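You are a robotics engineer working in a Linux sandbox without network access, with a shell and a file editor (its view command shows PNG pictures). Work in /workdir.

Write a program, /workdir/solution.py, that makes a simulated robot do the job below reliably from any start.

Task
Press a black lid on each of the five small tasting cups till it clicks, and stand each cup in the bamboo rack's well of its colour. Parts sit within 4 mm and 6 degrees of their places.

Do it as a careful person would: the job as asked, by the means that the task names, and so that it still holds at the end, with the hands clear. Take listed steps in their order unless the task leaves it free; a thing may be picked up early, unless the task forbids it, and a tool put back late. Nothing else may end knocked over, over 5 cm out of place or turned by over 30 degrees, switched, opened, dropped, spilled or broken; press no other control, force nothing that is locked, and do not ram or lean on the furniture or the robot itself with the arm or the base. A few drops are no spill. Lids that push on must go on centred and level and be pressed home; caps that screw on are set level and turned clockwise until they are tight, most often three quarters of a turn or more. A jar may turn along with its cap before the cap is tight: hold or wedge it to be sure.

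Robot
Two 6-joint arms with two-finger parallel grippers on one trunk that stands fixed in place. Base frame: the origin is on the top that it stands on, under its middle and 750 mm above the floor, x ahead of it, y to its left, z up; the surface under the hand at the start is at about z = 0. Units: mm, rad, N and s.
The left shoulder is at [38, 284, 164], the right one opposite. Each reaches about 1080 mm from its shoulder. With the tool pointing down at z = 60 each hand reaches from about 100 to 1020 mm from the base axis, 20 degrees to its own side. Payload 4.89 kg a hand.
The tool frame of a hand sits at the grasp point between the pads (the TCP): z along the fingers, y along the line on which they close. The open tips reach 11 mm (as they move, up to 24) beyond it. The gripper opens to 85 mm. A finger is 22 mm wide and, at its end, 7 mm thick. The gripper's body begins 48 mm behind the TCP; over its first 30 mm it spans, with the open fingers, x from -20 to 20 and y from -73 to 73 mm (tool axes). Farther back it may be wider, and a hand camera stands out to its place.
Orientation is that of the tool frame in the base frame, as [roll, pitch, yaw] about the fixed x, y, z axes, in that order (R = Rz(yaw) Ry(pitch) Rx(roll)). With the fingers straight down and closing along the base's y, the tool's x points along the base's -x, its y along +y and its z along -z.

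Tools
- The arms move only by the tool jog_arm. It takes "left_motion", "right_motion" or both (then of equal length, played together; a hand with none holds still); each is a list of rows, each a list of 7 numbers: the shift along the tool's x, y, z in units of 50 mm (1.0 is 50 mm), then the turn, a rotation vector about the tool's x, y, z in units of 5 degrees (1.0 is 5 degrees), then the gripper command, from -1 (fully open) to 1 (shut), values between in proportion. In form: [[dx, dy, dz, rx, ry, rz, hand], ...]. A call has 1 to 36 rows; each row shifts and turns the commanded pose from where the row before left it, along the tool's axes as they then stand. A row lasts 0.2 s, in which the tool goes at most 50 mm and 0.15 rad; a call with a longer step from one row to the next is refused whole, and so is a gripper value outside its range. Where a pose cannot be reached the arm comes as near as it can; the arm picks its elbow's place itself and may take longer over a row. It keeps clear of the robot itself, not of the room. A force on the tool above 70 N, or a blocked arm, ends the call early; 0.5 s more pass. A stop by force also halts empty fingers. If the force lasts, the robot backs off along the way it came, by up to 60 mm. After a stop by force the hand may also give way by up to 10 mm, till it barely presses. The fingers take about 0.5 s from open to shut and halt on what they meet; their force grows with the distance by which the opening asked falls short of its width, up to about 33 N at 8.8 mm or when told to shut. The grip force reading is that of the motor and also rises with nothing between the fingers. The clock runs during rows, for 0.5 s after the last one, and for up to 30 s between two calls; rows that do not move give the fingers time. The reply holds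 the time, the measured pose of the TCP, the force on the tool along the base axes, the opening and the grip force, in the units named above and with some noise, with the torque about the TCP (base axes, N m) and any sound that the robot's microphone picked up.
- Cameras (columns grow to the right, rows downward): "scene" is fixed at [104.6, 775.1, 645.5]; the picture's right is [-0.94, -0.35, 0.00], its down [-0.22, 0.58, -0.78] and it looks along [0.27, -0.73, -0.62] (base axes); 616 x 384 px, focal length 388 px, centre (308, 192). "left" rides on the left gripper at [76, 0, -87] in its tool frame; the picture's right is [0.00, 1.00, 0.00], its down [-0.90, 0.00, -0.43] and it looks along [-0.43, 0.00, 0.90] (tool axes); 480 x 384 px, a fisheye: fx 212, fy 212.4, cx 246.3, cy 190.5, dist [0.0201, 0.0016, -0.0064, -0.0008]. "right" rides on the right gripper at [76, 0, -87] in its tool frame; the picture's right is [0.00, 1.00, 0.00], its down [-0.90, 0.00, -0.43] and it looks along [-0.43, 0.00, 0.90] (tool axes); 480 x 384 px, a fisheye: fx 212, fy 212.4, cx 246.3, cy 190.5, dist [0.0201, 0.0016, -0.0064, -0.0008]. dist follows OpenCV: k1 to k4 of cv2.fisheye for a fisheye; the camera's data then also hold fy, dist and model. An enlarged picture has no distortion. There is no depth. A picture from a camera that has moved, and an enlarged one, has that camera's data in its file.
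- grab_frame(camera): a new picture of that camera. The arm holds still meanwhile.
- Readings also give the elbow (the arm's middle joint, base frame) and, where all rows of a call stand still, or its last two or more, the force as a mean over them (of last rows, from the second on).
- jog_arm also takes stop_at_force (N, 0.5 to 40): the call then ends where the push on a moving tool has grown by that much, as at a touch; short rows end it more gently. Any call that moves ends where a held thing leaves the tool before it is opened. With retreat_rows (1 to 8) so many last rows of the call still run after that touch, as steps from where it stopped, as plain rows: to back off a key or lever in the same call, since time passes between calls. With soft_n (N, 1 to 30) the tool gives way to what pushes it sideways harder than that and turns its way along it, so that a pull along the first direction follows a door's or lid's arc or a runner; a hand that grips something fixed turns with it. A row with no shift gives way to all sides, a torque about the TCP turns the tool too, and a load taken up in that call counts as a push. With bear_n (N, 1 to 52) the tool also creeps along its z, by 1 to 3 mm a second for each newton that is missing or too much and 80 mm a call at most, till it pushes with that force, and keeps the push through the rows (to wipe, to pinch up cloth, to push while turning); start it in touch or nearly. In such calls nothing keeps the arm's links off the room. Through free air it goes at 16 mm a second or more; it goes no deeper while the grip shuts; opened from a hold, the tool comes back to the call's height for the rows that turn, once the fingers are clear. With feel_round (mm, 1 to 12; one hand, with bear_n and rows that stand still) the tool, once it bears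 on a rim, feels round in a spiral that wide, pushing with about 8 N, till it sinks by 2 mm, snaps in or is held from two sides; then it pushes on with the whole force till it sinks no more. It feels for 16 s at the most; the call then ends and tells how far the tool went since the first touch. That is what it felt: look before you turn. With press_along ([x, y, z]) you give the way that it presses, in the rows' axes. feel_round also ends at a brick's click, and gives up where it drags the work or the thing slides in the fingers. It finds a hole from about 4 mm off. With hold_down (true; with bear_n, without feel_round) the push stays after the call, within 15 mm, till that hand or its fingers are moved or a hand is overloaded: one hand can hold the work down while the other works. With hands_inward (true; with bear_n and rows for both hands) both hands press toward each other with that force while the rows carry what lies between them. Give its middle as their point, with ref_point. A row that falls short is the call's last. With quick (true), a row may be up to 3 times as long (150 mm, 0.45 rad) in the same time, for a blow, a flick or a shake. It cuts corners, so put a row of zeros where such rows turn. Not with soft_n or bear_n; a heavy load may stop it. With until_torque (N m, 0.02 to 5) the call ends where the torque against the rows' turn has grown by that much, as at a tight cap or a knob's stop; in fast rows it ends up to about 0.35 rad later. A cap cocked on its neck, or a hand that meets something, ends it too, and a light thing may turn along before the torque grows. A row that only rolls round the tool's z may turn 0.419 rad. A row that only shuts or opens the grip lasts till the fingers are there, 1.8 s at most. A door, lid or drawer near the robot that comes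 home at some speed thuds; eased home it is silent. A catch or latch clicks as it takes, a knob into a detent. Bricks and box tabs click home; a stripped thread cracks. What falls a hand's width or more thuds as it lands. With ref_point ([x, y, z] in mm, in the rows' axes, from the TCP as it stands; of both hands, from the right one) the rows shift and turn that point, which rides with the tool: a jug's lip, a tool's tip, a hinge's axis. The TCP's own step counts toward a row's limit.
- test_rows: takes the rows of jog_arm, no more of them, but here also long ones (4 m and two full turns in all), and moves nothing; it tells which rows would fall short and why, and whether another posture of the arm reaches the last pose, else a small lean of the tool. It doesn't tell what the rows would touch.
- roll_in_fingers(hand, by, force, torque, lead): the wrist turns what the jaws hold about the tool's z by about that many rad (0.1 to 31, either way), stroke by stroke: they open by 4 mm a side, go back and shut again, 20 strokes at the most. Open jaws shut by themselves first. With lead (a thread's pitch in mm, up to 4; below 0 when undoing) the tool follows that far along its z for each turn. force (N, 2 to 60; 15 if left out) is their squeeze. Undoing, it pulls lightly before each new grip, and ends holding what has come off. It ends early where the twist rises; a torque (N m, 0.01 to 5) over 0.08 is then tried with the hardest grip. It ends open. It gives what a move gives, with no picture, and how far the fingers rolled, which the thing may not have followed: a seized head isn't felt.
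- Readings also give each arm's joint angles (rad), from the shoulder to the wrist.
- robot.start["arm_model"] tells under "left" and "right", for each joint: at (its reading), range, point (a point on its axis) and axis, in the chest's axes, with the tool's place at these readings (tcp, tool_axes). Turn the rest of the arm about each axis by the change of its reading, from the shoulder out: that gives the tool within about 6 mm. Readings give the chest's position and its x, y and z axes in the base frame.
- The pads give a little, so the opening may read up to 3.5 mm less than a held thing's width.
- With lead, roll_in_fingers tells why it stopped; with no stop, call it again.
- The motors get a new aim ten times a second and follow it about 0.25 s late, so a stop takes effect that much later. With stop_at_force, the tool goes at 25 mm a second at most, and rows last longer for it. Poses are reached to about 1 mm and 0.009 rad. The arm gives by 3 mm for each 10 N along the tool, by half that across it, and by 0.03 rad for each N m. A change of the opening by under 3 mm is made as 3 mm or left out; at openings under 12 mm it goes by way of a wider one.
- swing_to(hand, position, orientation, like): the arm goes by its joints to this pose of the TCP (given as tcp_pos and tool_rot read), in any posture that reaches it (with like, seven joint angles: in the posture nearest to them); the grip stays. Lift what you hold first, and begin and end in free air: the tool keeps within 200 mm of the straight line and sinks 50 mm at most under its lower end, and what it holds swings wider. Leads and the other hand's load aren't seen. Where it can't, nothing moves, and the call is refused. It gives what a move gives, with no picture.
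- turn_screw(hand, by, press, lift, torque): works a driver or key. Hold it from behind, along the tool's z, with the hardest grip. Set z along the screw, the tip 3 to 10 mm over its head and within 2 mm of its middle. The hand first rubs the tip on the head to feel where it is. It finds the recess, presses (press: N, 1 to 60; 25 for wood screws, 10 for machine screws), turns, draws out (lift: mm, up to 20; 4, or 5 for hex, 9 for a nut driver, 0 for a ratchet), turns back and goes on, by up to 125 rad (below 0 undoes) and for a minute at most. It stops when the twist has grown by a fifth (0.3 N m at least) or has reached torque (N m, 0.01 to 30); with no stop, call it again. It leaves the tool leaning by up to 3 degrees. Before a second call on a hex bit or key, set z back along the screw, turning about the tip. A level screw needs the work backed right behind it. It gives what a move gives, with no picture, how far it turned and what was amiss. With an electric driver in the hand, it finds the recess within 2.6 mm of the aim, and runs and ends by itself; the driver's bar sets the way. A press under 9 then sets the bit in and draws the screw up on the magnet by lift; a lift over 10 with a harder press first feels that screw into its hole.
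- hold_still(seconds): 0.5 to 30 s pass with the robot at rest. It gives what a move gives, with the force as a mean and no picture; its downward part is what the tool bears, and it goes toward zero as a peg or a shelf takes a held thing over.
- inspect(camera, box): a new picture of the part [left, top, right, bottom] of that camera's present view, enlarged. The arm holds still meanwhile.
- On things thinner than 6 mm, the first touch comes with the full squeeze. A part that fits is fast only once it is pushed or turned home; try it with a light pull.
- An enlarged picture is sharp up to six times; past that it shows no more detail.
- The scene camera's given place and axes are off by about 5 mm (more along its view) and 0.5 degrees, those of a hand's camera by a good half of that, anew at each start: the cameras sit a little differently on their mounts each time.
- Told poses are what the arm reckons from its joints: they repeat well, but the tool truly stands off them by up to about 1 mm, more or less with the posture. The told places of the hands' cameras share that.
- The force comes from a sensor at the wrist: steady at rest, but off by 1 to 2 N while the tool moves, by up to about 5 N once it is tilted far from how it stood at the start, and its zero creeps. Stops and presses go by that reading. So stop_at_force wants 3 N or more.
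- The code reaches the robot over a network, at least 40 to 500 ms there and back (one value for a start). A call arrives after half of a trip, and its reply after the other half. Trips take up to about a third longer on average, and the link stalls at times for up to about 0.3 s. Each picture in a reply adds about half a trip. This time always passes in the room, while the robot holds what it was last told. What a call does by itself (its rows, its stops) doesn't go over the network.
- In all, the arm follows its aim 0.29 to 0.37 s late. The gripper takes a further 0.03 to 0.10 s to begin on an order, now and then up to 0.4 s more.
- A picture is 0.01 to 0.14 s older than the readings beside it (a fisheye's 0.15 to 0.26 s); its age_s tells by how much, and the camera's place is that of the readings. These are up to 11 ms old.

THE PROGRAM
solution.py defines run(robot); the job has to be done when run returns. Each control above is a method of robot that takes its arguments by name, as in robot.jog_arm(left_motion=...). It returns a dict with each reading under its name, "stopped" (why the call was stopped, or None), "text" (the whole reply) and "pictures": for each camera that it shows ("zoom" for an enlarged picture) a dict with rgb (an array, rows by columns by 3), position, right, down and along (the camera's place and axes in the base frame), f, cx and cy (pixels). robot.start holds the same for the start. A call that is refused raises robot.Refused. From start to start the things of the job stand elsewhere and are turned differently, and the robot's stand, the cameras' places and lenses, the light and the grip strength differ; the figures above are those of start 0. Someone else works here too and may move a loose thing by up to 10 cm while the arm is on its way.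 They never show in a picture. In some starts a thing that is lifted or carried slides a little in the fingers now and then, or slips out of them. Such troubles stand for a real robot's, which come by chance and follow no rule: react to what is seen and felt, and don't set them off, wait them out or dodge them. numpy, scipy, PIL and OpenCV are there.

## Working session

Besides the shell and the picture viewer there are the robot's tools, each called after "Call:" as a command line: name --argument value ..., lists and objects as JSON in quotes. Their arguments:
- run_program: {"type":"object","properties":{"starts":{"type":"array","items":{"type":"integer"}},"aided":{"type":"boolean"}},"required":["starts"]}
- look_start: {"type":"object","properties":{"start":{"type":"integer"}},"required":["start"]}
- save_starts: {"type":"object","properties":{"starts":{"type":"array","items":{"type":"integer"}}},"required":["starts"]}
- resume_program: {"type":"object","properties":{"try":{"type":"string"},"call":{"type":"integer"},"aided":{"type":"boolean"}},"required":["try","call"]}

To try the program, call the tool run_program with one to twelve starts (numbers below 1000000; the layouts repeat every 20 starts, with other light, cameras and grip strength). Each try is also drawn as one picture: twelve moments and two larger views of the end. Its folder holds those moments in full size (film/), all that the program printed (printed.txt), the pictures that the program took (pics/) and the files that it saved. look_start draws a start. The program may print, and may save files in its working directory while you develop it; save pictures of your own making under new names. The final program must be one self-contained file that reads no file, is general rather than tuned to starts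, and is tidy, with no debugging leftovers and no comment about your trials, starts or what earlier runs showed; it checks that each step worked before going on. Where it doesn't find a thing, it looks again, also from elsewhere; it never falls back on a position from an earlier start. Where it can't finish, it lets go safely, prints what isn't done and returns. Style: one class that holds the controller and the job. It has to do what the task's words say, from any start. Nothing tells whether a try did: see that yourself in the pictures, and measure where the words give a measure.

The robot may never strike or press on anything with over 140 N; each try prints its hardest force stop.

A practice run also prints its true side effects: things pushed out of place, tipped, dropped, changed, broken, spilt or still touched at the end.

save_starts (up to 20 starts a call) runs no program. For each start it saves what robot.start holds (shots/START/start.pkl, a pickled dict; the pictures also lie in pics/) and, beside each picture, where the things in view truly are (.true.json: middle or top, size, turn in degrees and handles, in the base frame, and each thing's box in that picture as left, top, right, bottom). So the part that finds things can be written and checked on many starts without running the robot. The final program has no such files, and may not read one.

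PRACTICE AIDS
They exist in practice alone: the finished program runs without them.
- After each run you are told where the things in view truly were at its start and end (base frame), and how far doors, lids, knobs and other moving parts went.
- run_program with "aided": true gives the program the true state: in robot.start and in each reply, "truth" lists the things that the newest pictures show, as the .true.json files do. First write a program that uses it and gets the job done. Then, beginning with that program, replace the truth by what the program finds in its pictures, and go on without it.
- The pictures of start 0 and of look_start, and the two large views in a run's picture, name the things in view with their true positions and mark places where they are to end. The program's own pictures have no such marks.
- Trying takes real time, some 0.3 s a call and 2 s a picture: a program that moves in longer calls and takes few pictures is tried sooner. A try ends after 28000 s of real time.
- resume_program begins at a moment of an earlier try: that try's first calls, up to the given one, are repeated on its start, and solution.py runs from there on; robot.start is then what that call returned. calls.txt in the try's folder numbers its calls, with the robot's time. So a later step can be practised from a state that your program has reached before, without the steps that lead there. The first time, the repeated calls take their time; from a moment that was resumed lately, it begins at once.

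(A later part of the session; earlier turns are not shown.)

```bash
cd /workdir; python3 -c "
import json,pickle
for i in range(20):
    s=pickle.load(open(f'shots/{i}/start.pkl','rb'))
    print('==',i, s['left_tcp_pos'],s['right_tcp_pos'],s['left_tool_rot'],s['chest position'],s['pictures']['scene']['position'], s['pictures']['scene']['f'],s['pictures']['left']['f'])
    seen={}
    for c in ['scene','left','right']:
        d=json.load(open(f'shots/{i}/pics/000_{c}.true.json'))
        for t in d['things']:
            seen[(t['name'],tuple(t['centre']))]=t
    for k,t in seen.items():
        if 'flap' in k[0]: continue
        print('   ',t['name'],t['centre'],t.get('size'),t.get('yaw'),t.get('foot_top_z'))
"
python3 -c "
from PIL import Image
for k in range(0,20,4):
    im=Image.new('RGB',(616*2*3//2,384*2*3//2))
    for j in range(4):
        a=Image.open(f'/workdir/shots/{k+j}/pics/000_scene.png').resize((924,576),Image.LANCZOS)
        im.paste(a,((j%2)*924,(j//2)*576))
    im.save(f'/workdir/pics/m{k}.png')
"
```

```text
== 0 [520.4, 210.0, 353.6] [598.3, -168.9, 326.6] [-3.142, 0.0, 3.142] [0.0, 0.0, 164.0] [104.6 775.1 645.5] 388.4 212.0
    green tasting cup [235.0, -179.0, 44.0] [52.0, 52.0, 64.0] 112.0 [12.0, 76.0]
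    yellow tasting cup [523.0, -240.0, 32.0] [52.0, 52.0, 64.0] 89.0 [0.0, 64.0]
    red tasting cup [272.0, 266.0, 44.0] [52.0, 52.0, 64.0] -172.0 [12.0, 76.0]
    blue tasting cup [180.0, 217.0, 44.0] [52.0, 52.0, 64.0] -84.0 [12.0, 76.0]
    purple tasting cup [289.0, 31.0, 44.0] [52.0, 52.0, 64.0] -109.0 [12.0, 76.0]
    small sip lid [358.0, 294.0, 20.0] [58.0, 58.0, 15.0] -90.0 [12.0, 27.0]
    small sip lid [426.0, 329.0, 20.0] [58.0, 58.0, 15.0] -145.0 [12.0, 27.0]
    small sip lid [248.0, -290.0, 20.0] [58.0, 58.0, 15.0] 177.0 [12.0, 27.0]
    small sip lid [361.0, -318.0, 20.0] [58.0, 58.0, 15.0] 133.0 [12.0, 27.0]
    small sip lid [206.0, 379.0, 20.0] [58.0, 58.0, 15.0] -121.0 [12.0, 27.0]
    cup lid [745.0, -265.0, 153.0] [96.0, 96.0, 17.0] 31.0 [144.0, 161.0]
    cup lid [798.0, -82.0, 153.0] [96.0, 96.0, 17.0] 7.0 [144.0, 161.0]
    paper cup [745.0, -265.0, 75.0] [89.0, 87.0, 150.0] 31.0 [0.0, 150.0]
    tasting flight leaflet [622.0, 32.0, 133.0] [420.0, 193.0, 265.0] -92.0 [0.0, 265.0]
== 1 [513.7, 225.5, 350.7] [606.5, -226.3, 292.9] [3.14, 0.002, 3.14] [-0.2, 0.1, 164.0] [-119.9  989.1  791.3] 527.5 212.0
    green tasting cup [337.0, -60.0, 44.0] [52.0, 52.0, 64.0] 131.0 [12.0, 76.0]
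    yellow tasting cup [272.0, -148.0, 44.0] [52.0, 52.0, 64.0] 27.0 [12.0, 76.0]
    red tasting cup [231.0, 103.0, 44.0] [52.0, 52.0, 64.0] 30.0 [12.0, 76.0]
    blue tasting cup [226.0, -65.0, 44.0] [52.0, 52.0, 64.0] 121.0 [12.0, 76.0]
    purple tasting cup [298.0, 144.0, 44.0] [52.0, 52.0, 64.0] 162.0 [12.0, 76.0]
    small sip lid [408.0, 244.0, 20.0] [58.0, 58.0, 15.0] -90.0 [12.0, 27.0]
    small sip lid [508.0, 314.0, 20.0] [58.0, 58.0, 15.0] -65.0 [12.0, 27.0]
    small sip lid [321.0, -323.0, 20.0] [58.0, 58.0, 15.0] -123.0 [12.0, 27.0]
    small sip lid [439.0, -287.0, 20.0] [58.0, 58.0, 15.0] 124.0 [12.0, 27.0]
    small sip lid [309.0, 300.0, 20.0] [58.0, 58.0, 15.0] -21.0 [12.0, 27.0]
    tasting flight leaflet [671.0, -85.0, 133.0] [420.0, 193.0, 265.0] -87.0 [0.0, 265.0]
    cup lid [789.0, 215.0, 153.0] [96.0, 96.0, 17.0] 4.0 [144.0, 161.0]
    cup lid [794.0, 345.0, 153.0] [96.0, 96.0, 17.0] 7.0 [144.0, 161.0]
    bamboo tasting rack [458.0, -26.0, 25.0] [390.0, 86.0, 26.0] -90.0 [12.0, 38.0]
== 2 [494.4, 347.4, 313.1] [597.1, -171.4, 299.9] [-3.141, 0.0, -3.142] [0.0, 0.1, 163.9] [  37.8 -213.7 1030.7] 460.6 212.0
    green tasting cup [324.0, 12.0, 44.0] [52.0, 52.0, 64.0] -138.0 [12.0, 76.0]
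    yellow tasting cup [244.0, 189.0, 44.0] [52.0, 52.0, 64.0] -41.0 [12.0, 76.0]
    red tasting cup [244.0, 270.0, 44.0] [52.0, 52.0, 64.0] 82.0 [12.0, 76.0]
    blue tasting cup [178.0, 3.0, 22.0] [52.0, 52.0, 64.0] 118.0 [-13.0, 58.0]
    purple tasting cup [229.0, 87.0, 44.0] [52.0, 52.0, 64.0] 14.0 [12.0, 76.0]
    small sip lid [408.0, 294.0, 20.0] [58.0, 58.0, 15.0] -90.0 [12.0, 27.0]
    small sip lid [529.0, 340.0, 20.0] [58.0, 58.0, 15.0] -95.0 [12.0, 27.0]
    small sip lid [376.0, -324.0, 20.0] [58.0, 58.0, 15.0] -121.0 [12.0, 27.0]
    small sip lid [499.0, -278.0, 20.0] [58.0, 58.0, 15.0] -46.0 [12.0, 27.0]
    small sip lid [256.0, 364.0, 20.0] [58.0, 58.0, 15.0] -16.0 [12.0, 27.0]
    cup lid [806.0, -291.0, 153.0] [96.0, 96.0, 17.0] -12.0 [144.0, 161.0]
    tasting flight leaflet [664.0, 4.0, 133.0] [420.0, 193.0, 265.0] -89.0 [0.0, 265.0]
    cup lid [849.0, -76.0, 153.0] [96.0, 96.0, 17.0] -5.0 [144.0, 161.0]
    paper cup [806.0, -291.0, 75.0] [89.0, 87.0, 150.0] -12.0 [0.0, 150.0]
== 3 [619.5, 492.1, 332.0] [550.1, -110.4, 321.8] [3.142, 0.0, 3.141] [0.2, -0.2, 163.9] [  83.9 -736.7  702.8] 527.5 212.0
    green tasting cup [346.0, 44.0, 44.0] [52.0, 52.0, 64.0] 46.0 [12.0, 76.0]
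    yellow tasting cup [246.0, 121.0, 44.0] [52.0, 52.0, 64.0] -24.0 [12.0, 76.0]
    red tasting cup [333.0, 204.0, 44.0] [52.0, 52.0, 64.0] 0.0 [12.0, 76.0]
    blue tasting cup [353.0, -98.0, 44.0] [52.0, 52.0, 64.0] -4.0 [12.0, 76.0]
    purple tasting cup [242.0, 221.0, 44.0] [52.0, 52.0, 64.0] -165.0 [12.0, 76.0]
    small sip lid [408.0, 294.0, 20.0] [58.0, 58.0, 15.0] -90.0 [12.0, 27.0]
    small sip lid [525.0, 299.0, 20.0] [58.0, 58.0, 15.0] 108.0 [12.0, 27.0]
    small sip lid [234.0, -75.0, 20.0] [58.0, 58.0, 15.0] 86.0 [12.0, 27.0]
    small sip lid [531.0, -298.0, 20.0] [58.0, 58.0, 15.0] -151.0 [12.0, 27.0]
    small sip lid [268.0, 317.0, 20.0] [58.0, 58.0, 15.0] 85.0 [12.0, 27.0]
    cup lid [797.0, 431.0, 153.0] [96.0, 96.0, 17.0] -30.0 [144.0, 161.0]
    tasting flight leaflet [670.0, -14.0, 133.0] [420.0, 193.0, 265.0] -92.0 [0.0, 265.0]
    paper cup [797.0, 431.0, 75.0] [89.0, 87.0, 150.0] -30.0 [0.0, 150.0]
    bamboo tasting rack [458.0, 24.0, 25.0] [390.0, 86.0, 26.0] -90.0 [12.0, 38.0]
    cup lid [847.0, -33.0, 153.0] [96.0, 96.0, 17.0] 1.0 [144.0, 161.0]
== 4 [685.4, 420.9, 260.9] [645.7, -214.1, 285.0] [3.142, 0.0, 3.141] [-0.0, 0.2, 164.0] [  68.4 -788.4  677.1] 527.5 212.0
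    green tasting cup [239.0, -156.0, 44.0] [52.0, 52.0, 64.0] -155.0 [12.0, 76.0]
    yellow tasting cup [284.0, -316.0, 44.0] [52.0, 52.0, 64.0] 140.0 [12.0, 76.0]
    red tasting cup [243.0, 255.0, 44.0] [52.0, 52.0, 64.0] 36.0 [12.0, 76.0]
    blue tasting cup [302.0, -59.0, 44.0] [52.0, 52.0, 64.0] -69.0 [12.0, 76.0]
    purple tasting cup [199.0, 156.0, 44.0] [52.0, 52.0, 64.0] -164.0 [12.0, 76.0]
    small sip lid [358.0, 294.0, 20.0] [58.0, 58.0, 15.0] -90.0 [12.0, 27.0]
    small sip lid [482.0, 310.0, 20.0] [58.0, 58.0, 15.0] -82.0 [12.0, 27.0]
    small sip lid [199.0, -59.0, 20.0] [58.0, 58.0, 15.0] 21.0 [12.0, 27.0]
    small sip lid [417.0, -319.0, 20.0] [58.0, 58.0, 15.0] -95.0 [12.0, 27.0]
    cup lid [788.0, 408.0, 153.0] [96.0, 96.0, 17.0] 13.0 [144.0, 161.0]
    cup lid [780.0, 273.0, 153.0] [96.0, 96.0, 17.0] 4.0 [144.0, 161.0]
    cup lid [793.0, -303.0, 153.0] [96.0, 96.0, 17.0] 10.0 [144.0, 161.0]
    paper cup [788.0, 408.0, 75.0] [89.0, 87.0, 150.0] 13.0 [0.0, 150.0]
== 5 [548.4, 329.5, 278.1] [641.2, -187.0, 279.5] [3.141, 0.0, -3.141] [0.0, -0.0, 164.1] [ 108.1 -735.6  703.1] 527.5 212.0
    green tasting cup [252.0, -105.0, 44.0] [52.0, 52.0, 64.0] -20.0 [12.0, 76.0]
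    yellow tasting cup [342.0, -147.0, 44.0] [52.0, 52.0, 64.0] -87.0 [12.0, 76.0]
    red tasting cup [233.0, 142.0, 44.0] [52.0, 52.0, 64.0] 114.0 [12.0, 76.0]
    blue tasting cup [228.0, 3.0, 44.0] [52.0, 52.0, 64.0] -121.0 [12.0, 76.0]
    purple tasting cup [236.0, 230.0, 44.0] [52.0, 52.0, 64.0] 45.0 [12.0, 76.0]
    small sip lid [408.0, 244.0, 20.0] [58.0, 58.0, 15.0] -90.0 [12.0, 27.0]
    small sip lid [514.0, 267.0, 20.0] [58.0, 58.0, 15.0] 16.0 [12.0, 27.0]
    small sip lid [231.0, -223.0, 20.0] [58.0, 58.0, 15.0] 1.0 [12.0, 27.0]
    small sip lid [504.0, -336.0, 20.0] [58.0, 58.0, 15.0] -18.0 [12.0, 27.0]
    small sip lid [324.0, 98.0, 20.0] [58.0, 58.0, 15.0] 138.0 [12.0, 27.0]
    cup lid [817.0, -267.0, 153.0] [96.0, 96.0, 17.0] -12.0 [144.0, 161.0]
    cup lid [844.0, -108.0, 153.0] [96.0, 96.0, 17.0] 9.0 [144.0, 161.0]
    paper cup [817.0, -267.0, 75.0] [89.0, 87.0, 150.0] -12.0 [0.0, 150.0]
== 6 [519.3, 212.2, 351.6] [514.1, -305.0, 299.3] [3.142, 0.002, -3.142] [-0.0, -0.1, 163.9] [ -36.1 -703.8  717.4] 527.5 212.0
    green tasting cup [227.0, -179.0, 44.0] [52.0, 52.0, 64.0] -105.0 [12.0, 76.0]
    yellow tasting cup [233.0, 40.0, 44.0] [52.0, 52.0, 64.0] -177.0 [12.0, 76.0]
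    red tasting cup [280.0, 236.0, 44.0] [52.0, 52.0, 64.0] -158.0 [12.0, 76.0]
    blue tasting cup [329.0, -140.0, 44.0] [52.0, 52.0, 64.0] 88.0 [12.0, 76.0]
    purple tasting cup [230.0, -43.0, 44.0] [52.0, 52.0, 64.0] -119.0 [12.0, 76.0]
    small sip lid [408.0, 244.0, 20.0] [58.0, 58.0, 15.0] -90.0 [12.0, 27.0]
    small sip lid [492.0, 250.0, 20.0] [58.0, 58.0, 15.0] 111.0 [12.0, 27.0]
    small sip lid [349.0, -273.0, 20.0] [58.0, 58.0, 15.0] 46.0 [12.0, 27.0]
    small sip lid [502.0, -317.0, 20.0] [58.0, 58.0, 15.0] -146.0 [12.0, 27.0]
    small sip lid [249.0, 121.0, 20.0] [58.0, 58.0, 15.0] 177.0 [12.0, 27.0]
    cup lid [832.0, -346.0, 153.0] [96.0, 96.0, 17.0] 24.0 [144.0, 161.0]
    cup lid [834.0, 203.0, 153.0] [96.0, 96.0, 17.0] -3.0 [144.0, 161.0]
    cup lid [814.0, 337.0, 153.0] [96.0, 96.0, 17.0] -10.0 [144.0, 161.0]
== 7 [523.0, 202.9, 267.2] [559.9, -251.7, 325.6] [3.142, 0.0, 3.142] [0.1, -0.0, 163.8] [  -96.5 -1041.9   816.1] 527.5 212.0
    green tasting cup [354.0, -20.0, 44.0] [52.0, 52.0, 64.0] -162.0 [12.0, 76.0]
    yellow tasting cup [326.0, -121.0, 44.0] [52.0, 52.0, 64.0] 84.0 [12.0, 76.0]
    red tasting cup [309.0, 98.0, 44.0] [52.0, 52.0, 64.0] -101.0 [12.0, 76.0]
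    blue tasting cup [227.0, -183.0, 44.0] [52.0, 52.0, 64.0] 77.0 [12.0, 76.0]
    purple tasting cup [234.0, -12.0, 44.0] [52.0, 52.0, 64.0] -98.0 [12.0, 76.0]
    small sip lid [408.0, 244.0, 20.0] [58.0, 58.0, 15.0] -90.0 [12.0, 27.0]
    small sip lid [506.0, 321.0, 20.0] [58.0, 58.0, 15.0] -127.0 [12.0, 27.0]
    small sip lid [363.0, -358.0, 20.0] [58.0, 58.0, 15.0] -134.0 [12.0, 27.0]
    small sip lid [479.0, -306.0, 20.0] [58.0, 58.0, 15.0] 96.0 [12.0, 27.0]
    small sip lid [229.0, 212.0, 20.0] [58.0, 58.0, 15.0] 26.0 [12.0, 27.0]
    cup lid [804.0, -358.0, 153.0] [96.0, 96.0, 17.0] -11.0 [144.0, 161.0]
    tasting flight leaflet [670.0, -61.0, 133.0] [420.0, 193.0, 265.0] -91.0 [0.0, 265.0]
    cup lid [803.0, 339.0, 153.0] [96.0, 96.0, 17.0] -1.0 [144.0, 161.0]
    bamboo tasting rack [458.0, -26.0, 25.0] [390.0, 86.0, 26.0] -90.0 [12.0, 38.0]
== 8 [582.4, 180.6, 279.4] [556.2, -313.9, 340.4] [3.141, 0.0, 3.142] [0.1, -0.1, 163.8] [ 121.4 -842.6  641.6] 510.2 212.0
    green tasting cup [227.0, -63.0, 44.0] [52.0, 52.0, 64.0] 29.0 [12.0, 76.0]
    yellow tasting cup [365.0, -259.0, 44.0] [52.0, 52.0, 64.0] -170.0 [12.0, 76.0]
    red tasting cup [228.0, 63.0, 44.0] [52.0, 52.0, 64.0] 82.0 [12.0, 76.0]
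    blue tasting cup [304.0, 171.0, 44.0] [52.0, 52.0, 64.0] 156.0 [12.0, 76.0]
    purple tasting cup [340.0, 26.0, 44.0] [52.0, 52.0, 64.0] 62.0 [12.0, 76.0]
    small sip lid [399.0, 268.0, 20.0] [58.0, 58.0, 15.0] -176.0 [12.0, 27.0]
    small sip lid [533.0, 314.0, 20.0] [58.0, 58.0, 15.0] -164.0 [12.0, 27.0]
    small sip lid [299.0, -72.0, 20.0] [58.0, 58.0, 15.0] 86.0 [12.0, 27.0]
    small sip lid [514.0, -362.0, 20.0] [58.0, 58.0, 15.0] -45.0 [12.0, 27.0]
    small sip lid [284.0, 321.0, 20.0] [58.0, 58.0, 15.0] 74.0 [12.0, 27.0]
    tasting flight leaflet [670.0, -5.0, 133.0] [420.0, 193.0, 265.0] -91.0 [0.0, 265.0]
    cup lid [843.0, 258.0, 153.0] [96.0, 96.0, 17.0] -6.0 [144.0, 161.0]
    cup lid [802.0, 391.0, 153.0] [96.0, 96.0, 17.0] -15.0 [144.0, 161.0]
    cup lid [840.0, -302.0, 153.0] [96.0, 96.0, 17.0] -2.0 [144.0, 161.0]
== 9 [610.4, 420.8, 330.8] [608.1, -236.3, 278.8] [-3.141, 0.0, -3.142] [-0.0, 0.1, 163.9] [ -291.5 -1319.9  1133.1] 527.5 212.0
    green tasting cup [283.0, -8.0, 44.0] [52.0, 52.0, 64.0] 53.0 [12.0, 76.0]
    yellow tasting cup [268.0, -132.0, 44.0] [52.0, 52.0, 64.0] -156.0 [12.0, 76.0]
    red tasting cup [226.0, 283.0, 44.0] [52.0, 52.0, 64.0] -1.0 [12.0, 76.0]
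    blue tasting cup [265.0, -287.0, 44.0] [52.0, 52.0, 64.0] -9.0 [12.0, 76.0]
    purple tasting cup [275.0, 67.0, 44.0] [52.0, 52.0, 64.0] -1.0 [12.0, 76.0]
    small sip lid [408.0, 244.0, 20.0] [58.0, 58.0, 15.0] -90.0 [12.0, 27.0]
    small sip lid [478.0, 302.0, 20.0] [58.0, 58.0, 15.0] 138.0 [12.0, 27.0]
    small sip lid [345.0, -278.0, 20.0] [58.0, 58.0, 15.0] 22.0 [12.0, 27.0]
    small sip lid [413.0, -362.0, 20.0] [58.0, 58.0, 15.0] -171.0 [12.0, 27.0]
    small sip lid [310.0, 351.0, 20.0] [58.0, 58.0, 15.0] 111.0 [12.0, 27.0]
    cup lid [788.0, -339.0, 153.0] [96.0, 96.0, 17.0] 16.0 [144.0, 161.0]
    cup lid [790.0, 385.0, 153.0] [96.0, 96.0, 17.0] 21.0 [144.0, 161.0]
    cup lid [845.0, -153.0, 153.0] [96.0, 96.0, 17.0] 2.0 [144.0, 161.0]
== 10 [669.5, 368.3, 281.8] [541.0, -150.7, 307.4] [3.142, 0.0, 3.142] [-0.2, 0.0, 164.0] [  13.2 -703.   734.9] 527.5 212.0
    green tasting cup [310.0, -80.0, 44.0] [52.0, 52.0, 64.0] -32.0 [12.0, 76.0]
    yellow tasting cup [229.0, 41.0, 44.0] [52.0, 52.0, 64.0] -116.0 [12.0, 76.0]
    red tasting cup [316.0, 86.0, 44.0] [52.0, 52.0, 64.0] -19.0 [12.0, 76.0]
    blue tasting cup [277.0, -265.0, 44.0] [52.0, 52.0, 64.0] 36.0 [12.0, 76.0]
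    purple tasting cup [232.0, 135.0, 44.0] [52.0, 52.0, 64.0] -149.0 [12.0, 76.0]
    small sip lid [408.0, 244.0, 20.0] [58.0, 58.0, 15.0] -90.0 [12.0, 27.0]
    small sip lid [508.0, 318.0, 20.0] [58.0, 58.0, 15.0] 158.0 [12.0, 27.0]
    small sip lid [260.0, -175.0, 20.0] [58.0, 58.0, 15.0] -67.0 [12.0, 27.0]
    small sip lid [512.0, -302.0, 20.0] [58.0, 58.0, 15.0] 131.0 [12.0, 27.0]
    small sip lid [226.0, 278.0, 20.0] [58.0, 58.0, 15.0] -26.0 [12.0, 27.0]
    cup lid [831.0, 374.0, 153.0] [96.0, 96.0, 17.0] -6.0 [144.0, 161.0]
    cup lid [839.0, 232.0, 153.0] [96.0, 96.0, 17.0] 20.0 [144.0, 161.0]
    paper cup [831.0, 374.0, 75.0] [89.0, 87.0, 150.0] -6.0 [0.0, 150.0]
    tasting flight leaflet [660.0, -40.0, 133.0] [420.0, 193.0, 265.0] -90.0 [0.0, 265.0]
    paper cup [839.0, 232.0, 75.0] [89.0, 87.0, 150.0] 20.0 [0.0, 150.0]
== 11 [618.5, 218.7, 317.1] [601.5, -257.9, 363.1] [-3.14, -0.001, 3.141] [0.1, -0.0, 163.9] [  83.8 -726.9  648.7] 480.6 212.0
    green tasting cup [319.0, 54.0, 44.0] [52.0, 52.0, 64.0] 135.0 [12.0, 76.0]
    yellow tasting cup [273.0, -202.0, 44.0] [52.0, 52.0, 64.0] 114.0 [12.0, 76.0]
    red tasting cup [259.0, -94.0, 44.0] [52.0, 52.0, 64.0] 171.0 [12.0, 76.0]
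    blue tasting cup [180.0, 26.0, 22.0] [52.0, 52.0, 64.0] 83.0 [-18.0, 62.0]
    purple tasting cup [244.0, 140.0, 44.0] [52.0, 52.0, 64.0] 160.0 [12.0, 76.0]
    small sip lid [408.0, 244.0, 20.0] [58.0, 58.0, 15.0] -90.0 [12.0, 27.0]
    small sip lid [529.0, 267.0, 20.0] [58.0, 58.0, 15.0] -171.0 [12.0, 27.0]
    small sip lid [356.0, -299.0, 20.0] [58.0, 58.0, 15.0] -110.0 [12.0, 27.0]
    small sip lid [488.0, -296.0, 20.0] [58.0, 58.0, 15.0] 60.0 [12.0, 27.0]
    small sip lid [246.0, 221.0, 20.0] [58.0, 58.0, 15.0] -168.0 [12.0, 27.0]
    cup lid [810.0, 213.0, 153.0] [96.0, 96.0, 17.0] 30.0 [144.0, 161.0]
    paper cup [810.0, 213.0, 75.0] [89.0, 87.0, 150.0] 30.0 [0.0, 150.0]
    cup lid [829.0, 419.0, 153.0] [96.0, 96.0, 17.0] -19.0 [144.0, 161.0]
== 12 [574.0, 363.1, 282.8] [553.7, -93.5, 298.5] [-3.14, -0.002, 3.138] [-0.2, -0.0, 164.0] [ 115.4 -732.4  719. ] 527.5 212.0
    green tasting cup [235.0, -104.0, 44.0] [52.0, 52.0, 64.0] -169.0 [12.0, 76.0]
    yellow tasting cup [287.0, -191.0, 44.0] [52.0, 52.0, 64.0] 57.0 [12.0, 76.0]
    red tasting cup [279.0, 350.0, 44.0] [52.0, 52.0, 64.0] 120.0 [12.0, 76.0]
    blue tasting cup [228.0, 33.0, 44.0] [52.0, 52.0, 64.0] 56.0 [12.0, 76.0]
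    purple tasting cup [279.0, 161.0, 44.0] [52.0, 52.0, 64.0] 42.0 [12.0, 76.0]
    small sip lid [407.0, 285.0, 20.0] [58.0, 58.0, 15.0] 17.0 [12.0, 27.0]
    small sip lid [508.0, 238.0, 20.0] [58.0, 58.0, 15.0] 52.0 [12.0, 27.0]
    small sip lid [333.0, -338.0, 20.0] [58.0, 58.0, 15.0] 149.0 [12.0, 27.0]
    small sip lid [501.0, -310.0, 20.0] [58.0, 58.0, 15.0] 60.0 [12.0, 27.0]
    small sip lid [314.0, 81.0, 20.0] [58.0, 58.0, 15.0] -179.0 [12.0, 27.0]
    tasting flight leaflet [674.0, -58.0, 133.0] [420.0, 193.0, 265.0] -92.0 [0.0, 265.0]
    cup lid [803.0, 226.0, 153.0] [96.0, 96.0, 17.0] 6.0 [144.0, 161.0]
    bamboo tasting rack [458.0, -26.0, 25.0] [390.0, 86.0, 26.0] -90.0 [12.0, 38.0]
    cup lid [846.0, 367.0, 153.0] [96.0, 96.0, 17.0] 7.0 [144.0, 161.0]
    cup lid [840.0, -147.0, 153.0] [96.0, 96.0, 17.0] -1.0 [144.0, 161.0]
== 13 [567.4, 306.8, 343.8] [529.7, -187.1, 335.2] [3.142, 0.0, -3.142] [0.1, -0.1, 164.0] [ 33.2 719.9 664.6] 499.3 212.0
    green tasting cup [294.0, 136.0, 44.0] [52.0, 52.0, 64.0] -149.0 [12.0, 76.0]
    yellow tasting cup [233.0, -212.0, 44.0] [52.0, 52.0, 64.0] 18.0 [12.0, 76.0]
    red tasting cup [289.0, 229.0, 44.0] [52.0, 52.0, 64.0] -156.0 [12.0, 76.0]
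    blue tasting cup [344.0, -95.0, 44.0] [52.0, 52.0, 64.0] 27.0 [12.0, 76.0]
    purple tasting cup [235.0, -46.0, 44.0] [52.0, 52.0, 64.0] 74.0 [12.0, 76.0]
    small sip lid [381.0, 301.0, 20.0] [58.0, 58.0, 15.0] -13.0 [12.0, 27.0]
    small sip lid [504.0, 247.0, 20.0] [58.0, 58.0, 15.0] 97.0 [12.0, 27.0]
    small sip lid [309.0, -339.0, 20.0] [58.0, 58.0, 15.0] -105.0 [12.0, 27.0]
    small sip lid [441.0, -286.0, 20.0] [58.0, 58.0, 15.0] -76.0 [12.0, 27.0]
    small sip lid [274.0, 337.0, 20.0] [58.0, 58.0, 15.0] -109.0 [12.0, 27.0]
    cup lid [820.0, 366.0, 153.0] [96.0, 96.0, 17.0] 21.0 [144.0, 161.0]
    tasting flight leaflet [668.0, 19.0, 133.0] [420.0, 193.0, 265.0] -89.0 [0.0, 265.0]
    bamboo tasting rack [458.0, -26.0, 25.0] [390.0, 86.0, 26.0] -90.0 [12.0, 38.0]
    cup lid [819.0, -298.0, 153.0] [96.0, 96.0, 17.0] 0.0 [144.0, 161.0]
== 14 [513.5, 226.0, 349.5] [572.9, -259.6, 326.9] [3.141, 0.0, 3.141] [0.1, -0.0, 164.0] [ 117.6  -33.1 1115.1] 426.1 212.0
    green tasting cup [325.0, -51.0, 44.0] [52.0, 52.0, 64.0] 147.0 [12.0, 76.0]
    yellow tasting cup [256.0, -203.0, 44.0] [52.0, 52.0, 64.0] 67.0 [12.0, 76.0]
    red tasting cup [285.0, 164.0, 44.0] [52.0, 52.0, 64.0] -86.0 [12.0, 76.0]
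    blue tasting cup [299.0, 97.0, 44.0] [52.0, 52.0, 64.0] 86.0 [12.0, 76.0]
    purple tasting cup [182.0, 54.0, 22.0] [52.0, 52.0, 64.0] -96.0 [-15.0, 60.0]
    small sip lid [408.0, 244.0, 20.0] [58.0, 58.0, 15.0] -90.0 [12.0, 27.0]
    small sip lid [527.0, 316.0, 20.0] [58.0, 58.0, 15.0] -24.0 [12.0, 27.0]
    small sip lid [225.0, -45.0, 20.0] [58.0, 58.0, 15.0] -104.0 [12.0, 27.0]
    small sip lid [515.0, -322.0, 20.0] [58.0, 58.0, 15.0] 156.0 [12.0, 27.0]
    small sip lid [274.0, 261.0, 20.0] [58.0, 58.0, 15.0] -33.0 [12.0, 27.0]
    cup lid [793.0, -320.0, 153.0] [96.0, 96.0, 17.0] -34.0 [144.0, 161.0]
    paper cup [793.0, -320.0, 75.0] [89.0, 87.0, 150.0] -34.0 [0.0, 150.0]
    tasting flight leaflet [670.0, -15.0, 133.0] [420.0, 193.0, 265.0] -89.0 [0.0, 265.0]
    cup lid [843.0, 201.0, 153.0] [96.0, 96.0, 17.0] 10.0 [144.0, 161.0]
== 15 [519.2, 212.2, 351.7] [571.7, -315.7, 284.4] [-3.142, 0.0, -3.142] [0.1, -0.1, 163.8] [  26.7 -730.5  635. ] 490.8 212.0
    green tasting cup [256.0, -238.0, 44.0] [52.0, 52.0, 64.0] 146.0 [12.0, 76.0]
    yellow tasting cup [231.0, 7.0, 44.0] [52.0, 52.0, 64.0] 60.0 [12.0, 76.0]
    red tasting cup [312.0, 344.0, 44.0] [52.0, 52.0, 64.0] -61.0 [12.0, 76.0]
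    blue tasting cup [311.0, 160.0, 44.0] [52.0, 52.0, 64.0] -11.0 [12.0, 76.0]
    purple tasting cup [264.0, -146.0, 44.0] [52.0, 52.0, 64.0] -37.0 [12.0, 76.0]
    small sip lid [422.0, 289.0, 20.0] [58.0, 58.0, 15.0] 112.0 [12.0, 27.0]
    small sip lid [516.0, 304.0, 20.0] [58.0, 58.0, 15.0] -123.0 [12.0, 27.0]
    small sip lid [328.0, -331.0, 20.0] [58.0, 58.0, 15.0] -120.0 [12.0, 27.0]
    small sip lid [491.0, -296.0, 20.0] [58.0, 58.0, 15.0] -134.0 [12.0, 27.0]
    small sip lid [302.0, 238.0, 20.0] [58.0, 58.0, 15.0] 83.0 [12.0, 27.0]
    cup lid [820.0, -336.0, 153.0] [96.0, 96.0, 17.0] -8.0 [144.0, 161.0]
    cup lid [836.0, -181.0, 153.0] [96.0, 96.0, 17.0] -4.0 [144.0, 161.0]
    paper cup [820.0, -336.0, 75.0] [89.0, 87.0, 150.0] -8.0 [0.0, 150.0]
    tasting flight leaflet [663.0, -26.0, 133.0] [420.0, 193.0, 265.0] -89.0 [0.0, 265.0]
== 16 [489.3, 274.8, 359.6] [517.2, -216.4, 292.6] [-3.142, 0.0, -3.142] [-0.0, -0.1, 164.0] [  3.1 405.6 915.9] 502.1 212.0
    green tasting cup [332.0, -5.0, 44.0] [52.0, 52.0, 64.0] 7.0 [12.0, 76.0]
    yellow tasting cup [264.0, -238.0, 44.0] [52.0, 52.0, 64.0] 118.0 [12.0, 76.0]
    red tasting cup [302.0, 107.0, 44.0] [52.0, 52.0, 64.0] 58.0 [12.0, 76.0]
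    blue tasting cup [349.0, -154.0, 44.0] [52.0, 52.0, 64.0] -117.0 [12.0, 76.0]
    purple tasting cup [231.0, 143.0, 44.0] [52.0, 52.0, 64.0] -24.0 [12.0, 76.0]
    small sip lid [391.0, 324.0, 20.0] [58.0, 58.0, 15.0] -65.0 [12.0, 27.0]
    small sip lid [522.0, 248.0, 20.0] [58.0, 58.0, 15.0] 17.0 [12.0, 27.0]
    small sip lid [342.0, -362.0, 20.0] [58.0, 58.0, 15.0] -64.0 [12.0, 27.0]
    small sip lid [455.0, -294.0, 20.0] [58.0, 58.0, 15.0] 145.0 [12.0, 27.0]
    small sip lid [263.0, 269.0, 20.0] [58.0, 58.0, 15.0] 48.0 [12.0, 27.0]
    tasting flight leaflet [667.0, -61.0, 133.0] [420.0, 193.0, 265.0] -91.0 [0.0, 265.0]
    bamboo tasting rack [458.0, -26.0, 25.0] [390.0, 86.0, 26.0] -90.0 [12.0, 38.0]
    cup lid [841.0, -278.0, 153.0] [96.0, 96.0, 17.0] 2.0 [144.0, 161.0]
    cream work board [388.0, -26.0, 6.0] [780.0, 330.0, 12.0] -90.0 [0.0, 12.0]
== 17 [541.2, 297.5, 347.1] [596.9, -137.4, 282.8] [3.142, 0.0, 3.142] [0.0, 0.0, 163.9] [  76.9  -41.2 1094.7] 395.0 212.0
    green tasting cup [229.0, -25.0, 44.0] [52.0, 52.0, 64.0] -69.0 [12.0, 76.0]
    yellow tasting cup [286.0, -132.0, 44.0] [52.0, 52.0, 64.0] 32.0 [12.0, 76.0]
    red tasting cup [234.0, 277.0, 44.0] [52.0, 52.0, 64.0] 78.0 [12.0, 76.0]
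    blue tasting cup [230.0, 154.0, 44.0] [52.0, 52.0, 64.0] 93.0 [12.0, 76.0]
    purple tasting cup [323.0, 114.0, 44.0] [52.0, 52.0, 64.0] 26.0 [12.0, 76.0]
    small sip lid [408.0, 294.0, 20.0] [58.0, 58.0, 15.0] -90.0 [12.0, 27.0]
    small sip lid [525.0, 370.0, 20.0] [58.0, 58.0, 15.0] -157.0 [12.0, 27.0]
    small sip lid [374.0, -298.0, 20.0] [58.0, 58.0, 15.0] -90.0 [12.0, 27.0]
    small sip lid [487.0, -325.0, 20.0] [58.0, 58.0, 15.0] 85.0 [12.0, 27.0]
    small sip lid [247.0, 371.0, 20.0] [58.0, 58.0, 15.0] -10.0 [12.0, 27.0]
    tasting flight leaflet [671.0, -14.0, 133.0] [420.0, 193.0, 265.0] -89.0 [0.0, 265.0]
    cup lid [842.0, -106.0, 153.0] [96.0, 96.0, 17.0] 3.0 [144.0, 161.0]
    cup lid [853.0, -274.0, 153.0] [96.0, 96.0, 17.0] -1.0 [144.0, 161.0]
    cup lid [801.0, 271.0, 153.0] [96.0, 96.0, 17.0] 8.0 [144.0, 161.0]
== 18 [583.1, 305.1, 274.1] [538.0, -158.3, 285.3] [-3.141, 0.0, -3.142] [0.1, -0.0, 163.9] [  94.3 -765.7  698.4] 527.5 212.0
    green tasting cup [312.0, 33.0, 44.0] [52.0, 52.0, 64.0] -114.0 [12.0, 76.0]
    yellow tasting cup [250.0, -208.0, 44.0] [52.0, 52.0, 64.0] -164.0 [12.0, 76.0]
    red tasting cup [225.0, 75.0, 44.0] [52.0, 52.0, 64.0] -21.0 [12.0, 76.0]
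    blue tasting cup [232.0, -86.0, 44.0] [52.0, 52.0, 64.0] 169.0 [12.0, 76.0]
    purple tasting cup [315.0, 151.0, 44.0] [52.0, 52.0, 64.0] -139.0 [12.0, 76.0]
    small sip lid [408.0, 244.0, 20.0] [58.0, 58.0, 15.0] -90.0 [12.0, 27.0]
    small sip lid [515.0, 294.0, 20.0] [58.0, 58.0, 15.0] -134.0 [12.0, 27.0]
    small sip lid [355.0, -313.0, 20.0] [58.0, 58.0, 15.0] 50.0 [12.0, 27.0]
    small sip lid [470.0, -353.0, 20.0] [58.0, 58.0, 15.0] 34.0 [12.0, 27.0]
    small sip lid [313.0, 350.0, 20.0] [58.0, 58.0, 15.0] -163.0 [12.0, 27.0]
    tasting flight leaflet [673.0, -44.0, 133.0] [420.0, 193.0, 265.0] -89.0 [0.0, 265.0]
    cup lid [830.0, 361.0, 153.0] [96.0, 96.0, 17.0] 5.0 [144.0, 161.0]
    bamboo tasting rack [458.0, -26.0, 25.0] [390.0, 86.0, 26.0] -90.0 [12.0, 38.0]
    cup lid [844.0, 167.0, 153.0] [96.0, 96.0, 17.0] -8.0 [144.0, 161.0]
== 19 [517.7, 216.5, 337.9] [532.4, -176.5, 330.0] [3.141, 0.0, -3.141] [-0.1, 0.1, 164.0] [-15.8 744.9 658.3] 475.7 212.0
    green tasting cup [283.0, -70.0, 44.0] [52.0, 52.0, 64.0] -98.0 [12.0, 76.0]
    yellow tasting cup [133.0, -18.0, 22.0] [52.0, 52.0, 64.0] -31.0 [-9.0, 54.0]
    red tasting cup [179.0, 237.0, 44.0] [52.0, 52.0, 64.0] 91.0 [12.0, 76.0]
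    blue tasting cup [206.0, -227.0, 44.0] [52.0, 52.0, 64.0] 175.0 [12.0, 76.0]
    purple tasting cup [187.0, 119.0, 44.0] [52.0, 52.0, 64.0] -7.0 [12.0, 76.0]
    small sip lid [368.0, 263.0, 20.0] [58.0, 58.0, 15.0] -5.0 [12.0, 27.0]
    small sip lid [461.0, 258.0, 20.0] [58.0, 58.0, 15.0] -176.0 [12.0, 27.0]
    small sip lid [310.0, -268.0, 20.0] [58.0, 58.0, 15.0] -171.0 [12.0, 27.0]
    small sip lid [433.0, -337.0, 20.0] [58.0, 58.0, 15.0] 0.0 [12.0, 27.0]
    small sip lid [195.0, 323.0, 20.0] [58.0, 58.0, 15.0] 37.0 [12.0, 27.0]
    cup lid [774.0, -279.0, 153.0] [96.0, 96.0, 17.0] -2.0 [144.0, 161.0]
    tasting flight leaflet [612.0, 6.0, 133.0] [420.0, 193.0, 265.0] -90.0 [0.0, 265.0]
    cup lid [797.0, -128.0, 153.0] [96.0, 96.0, 17.0] 5.0 [144.0, 161.0]
    cup lid [782.0, 243.0, 153.0] [96.0, 96.0, 17.0] 1.0 [144.0, 161.0]
```

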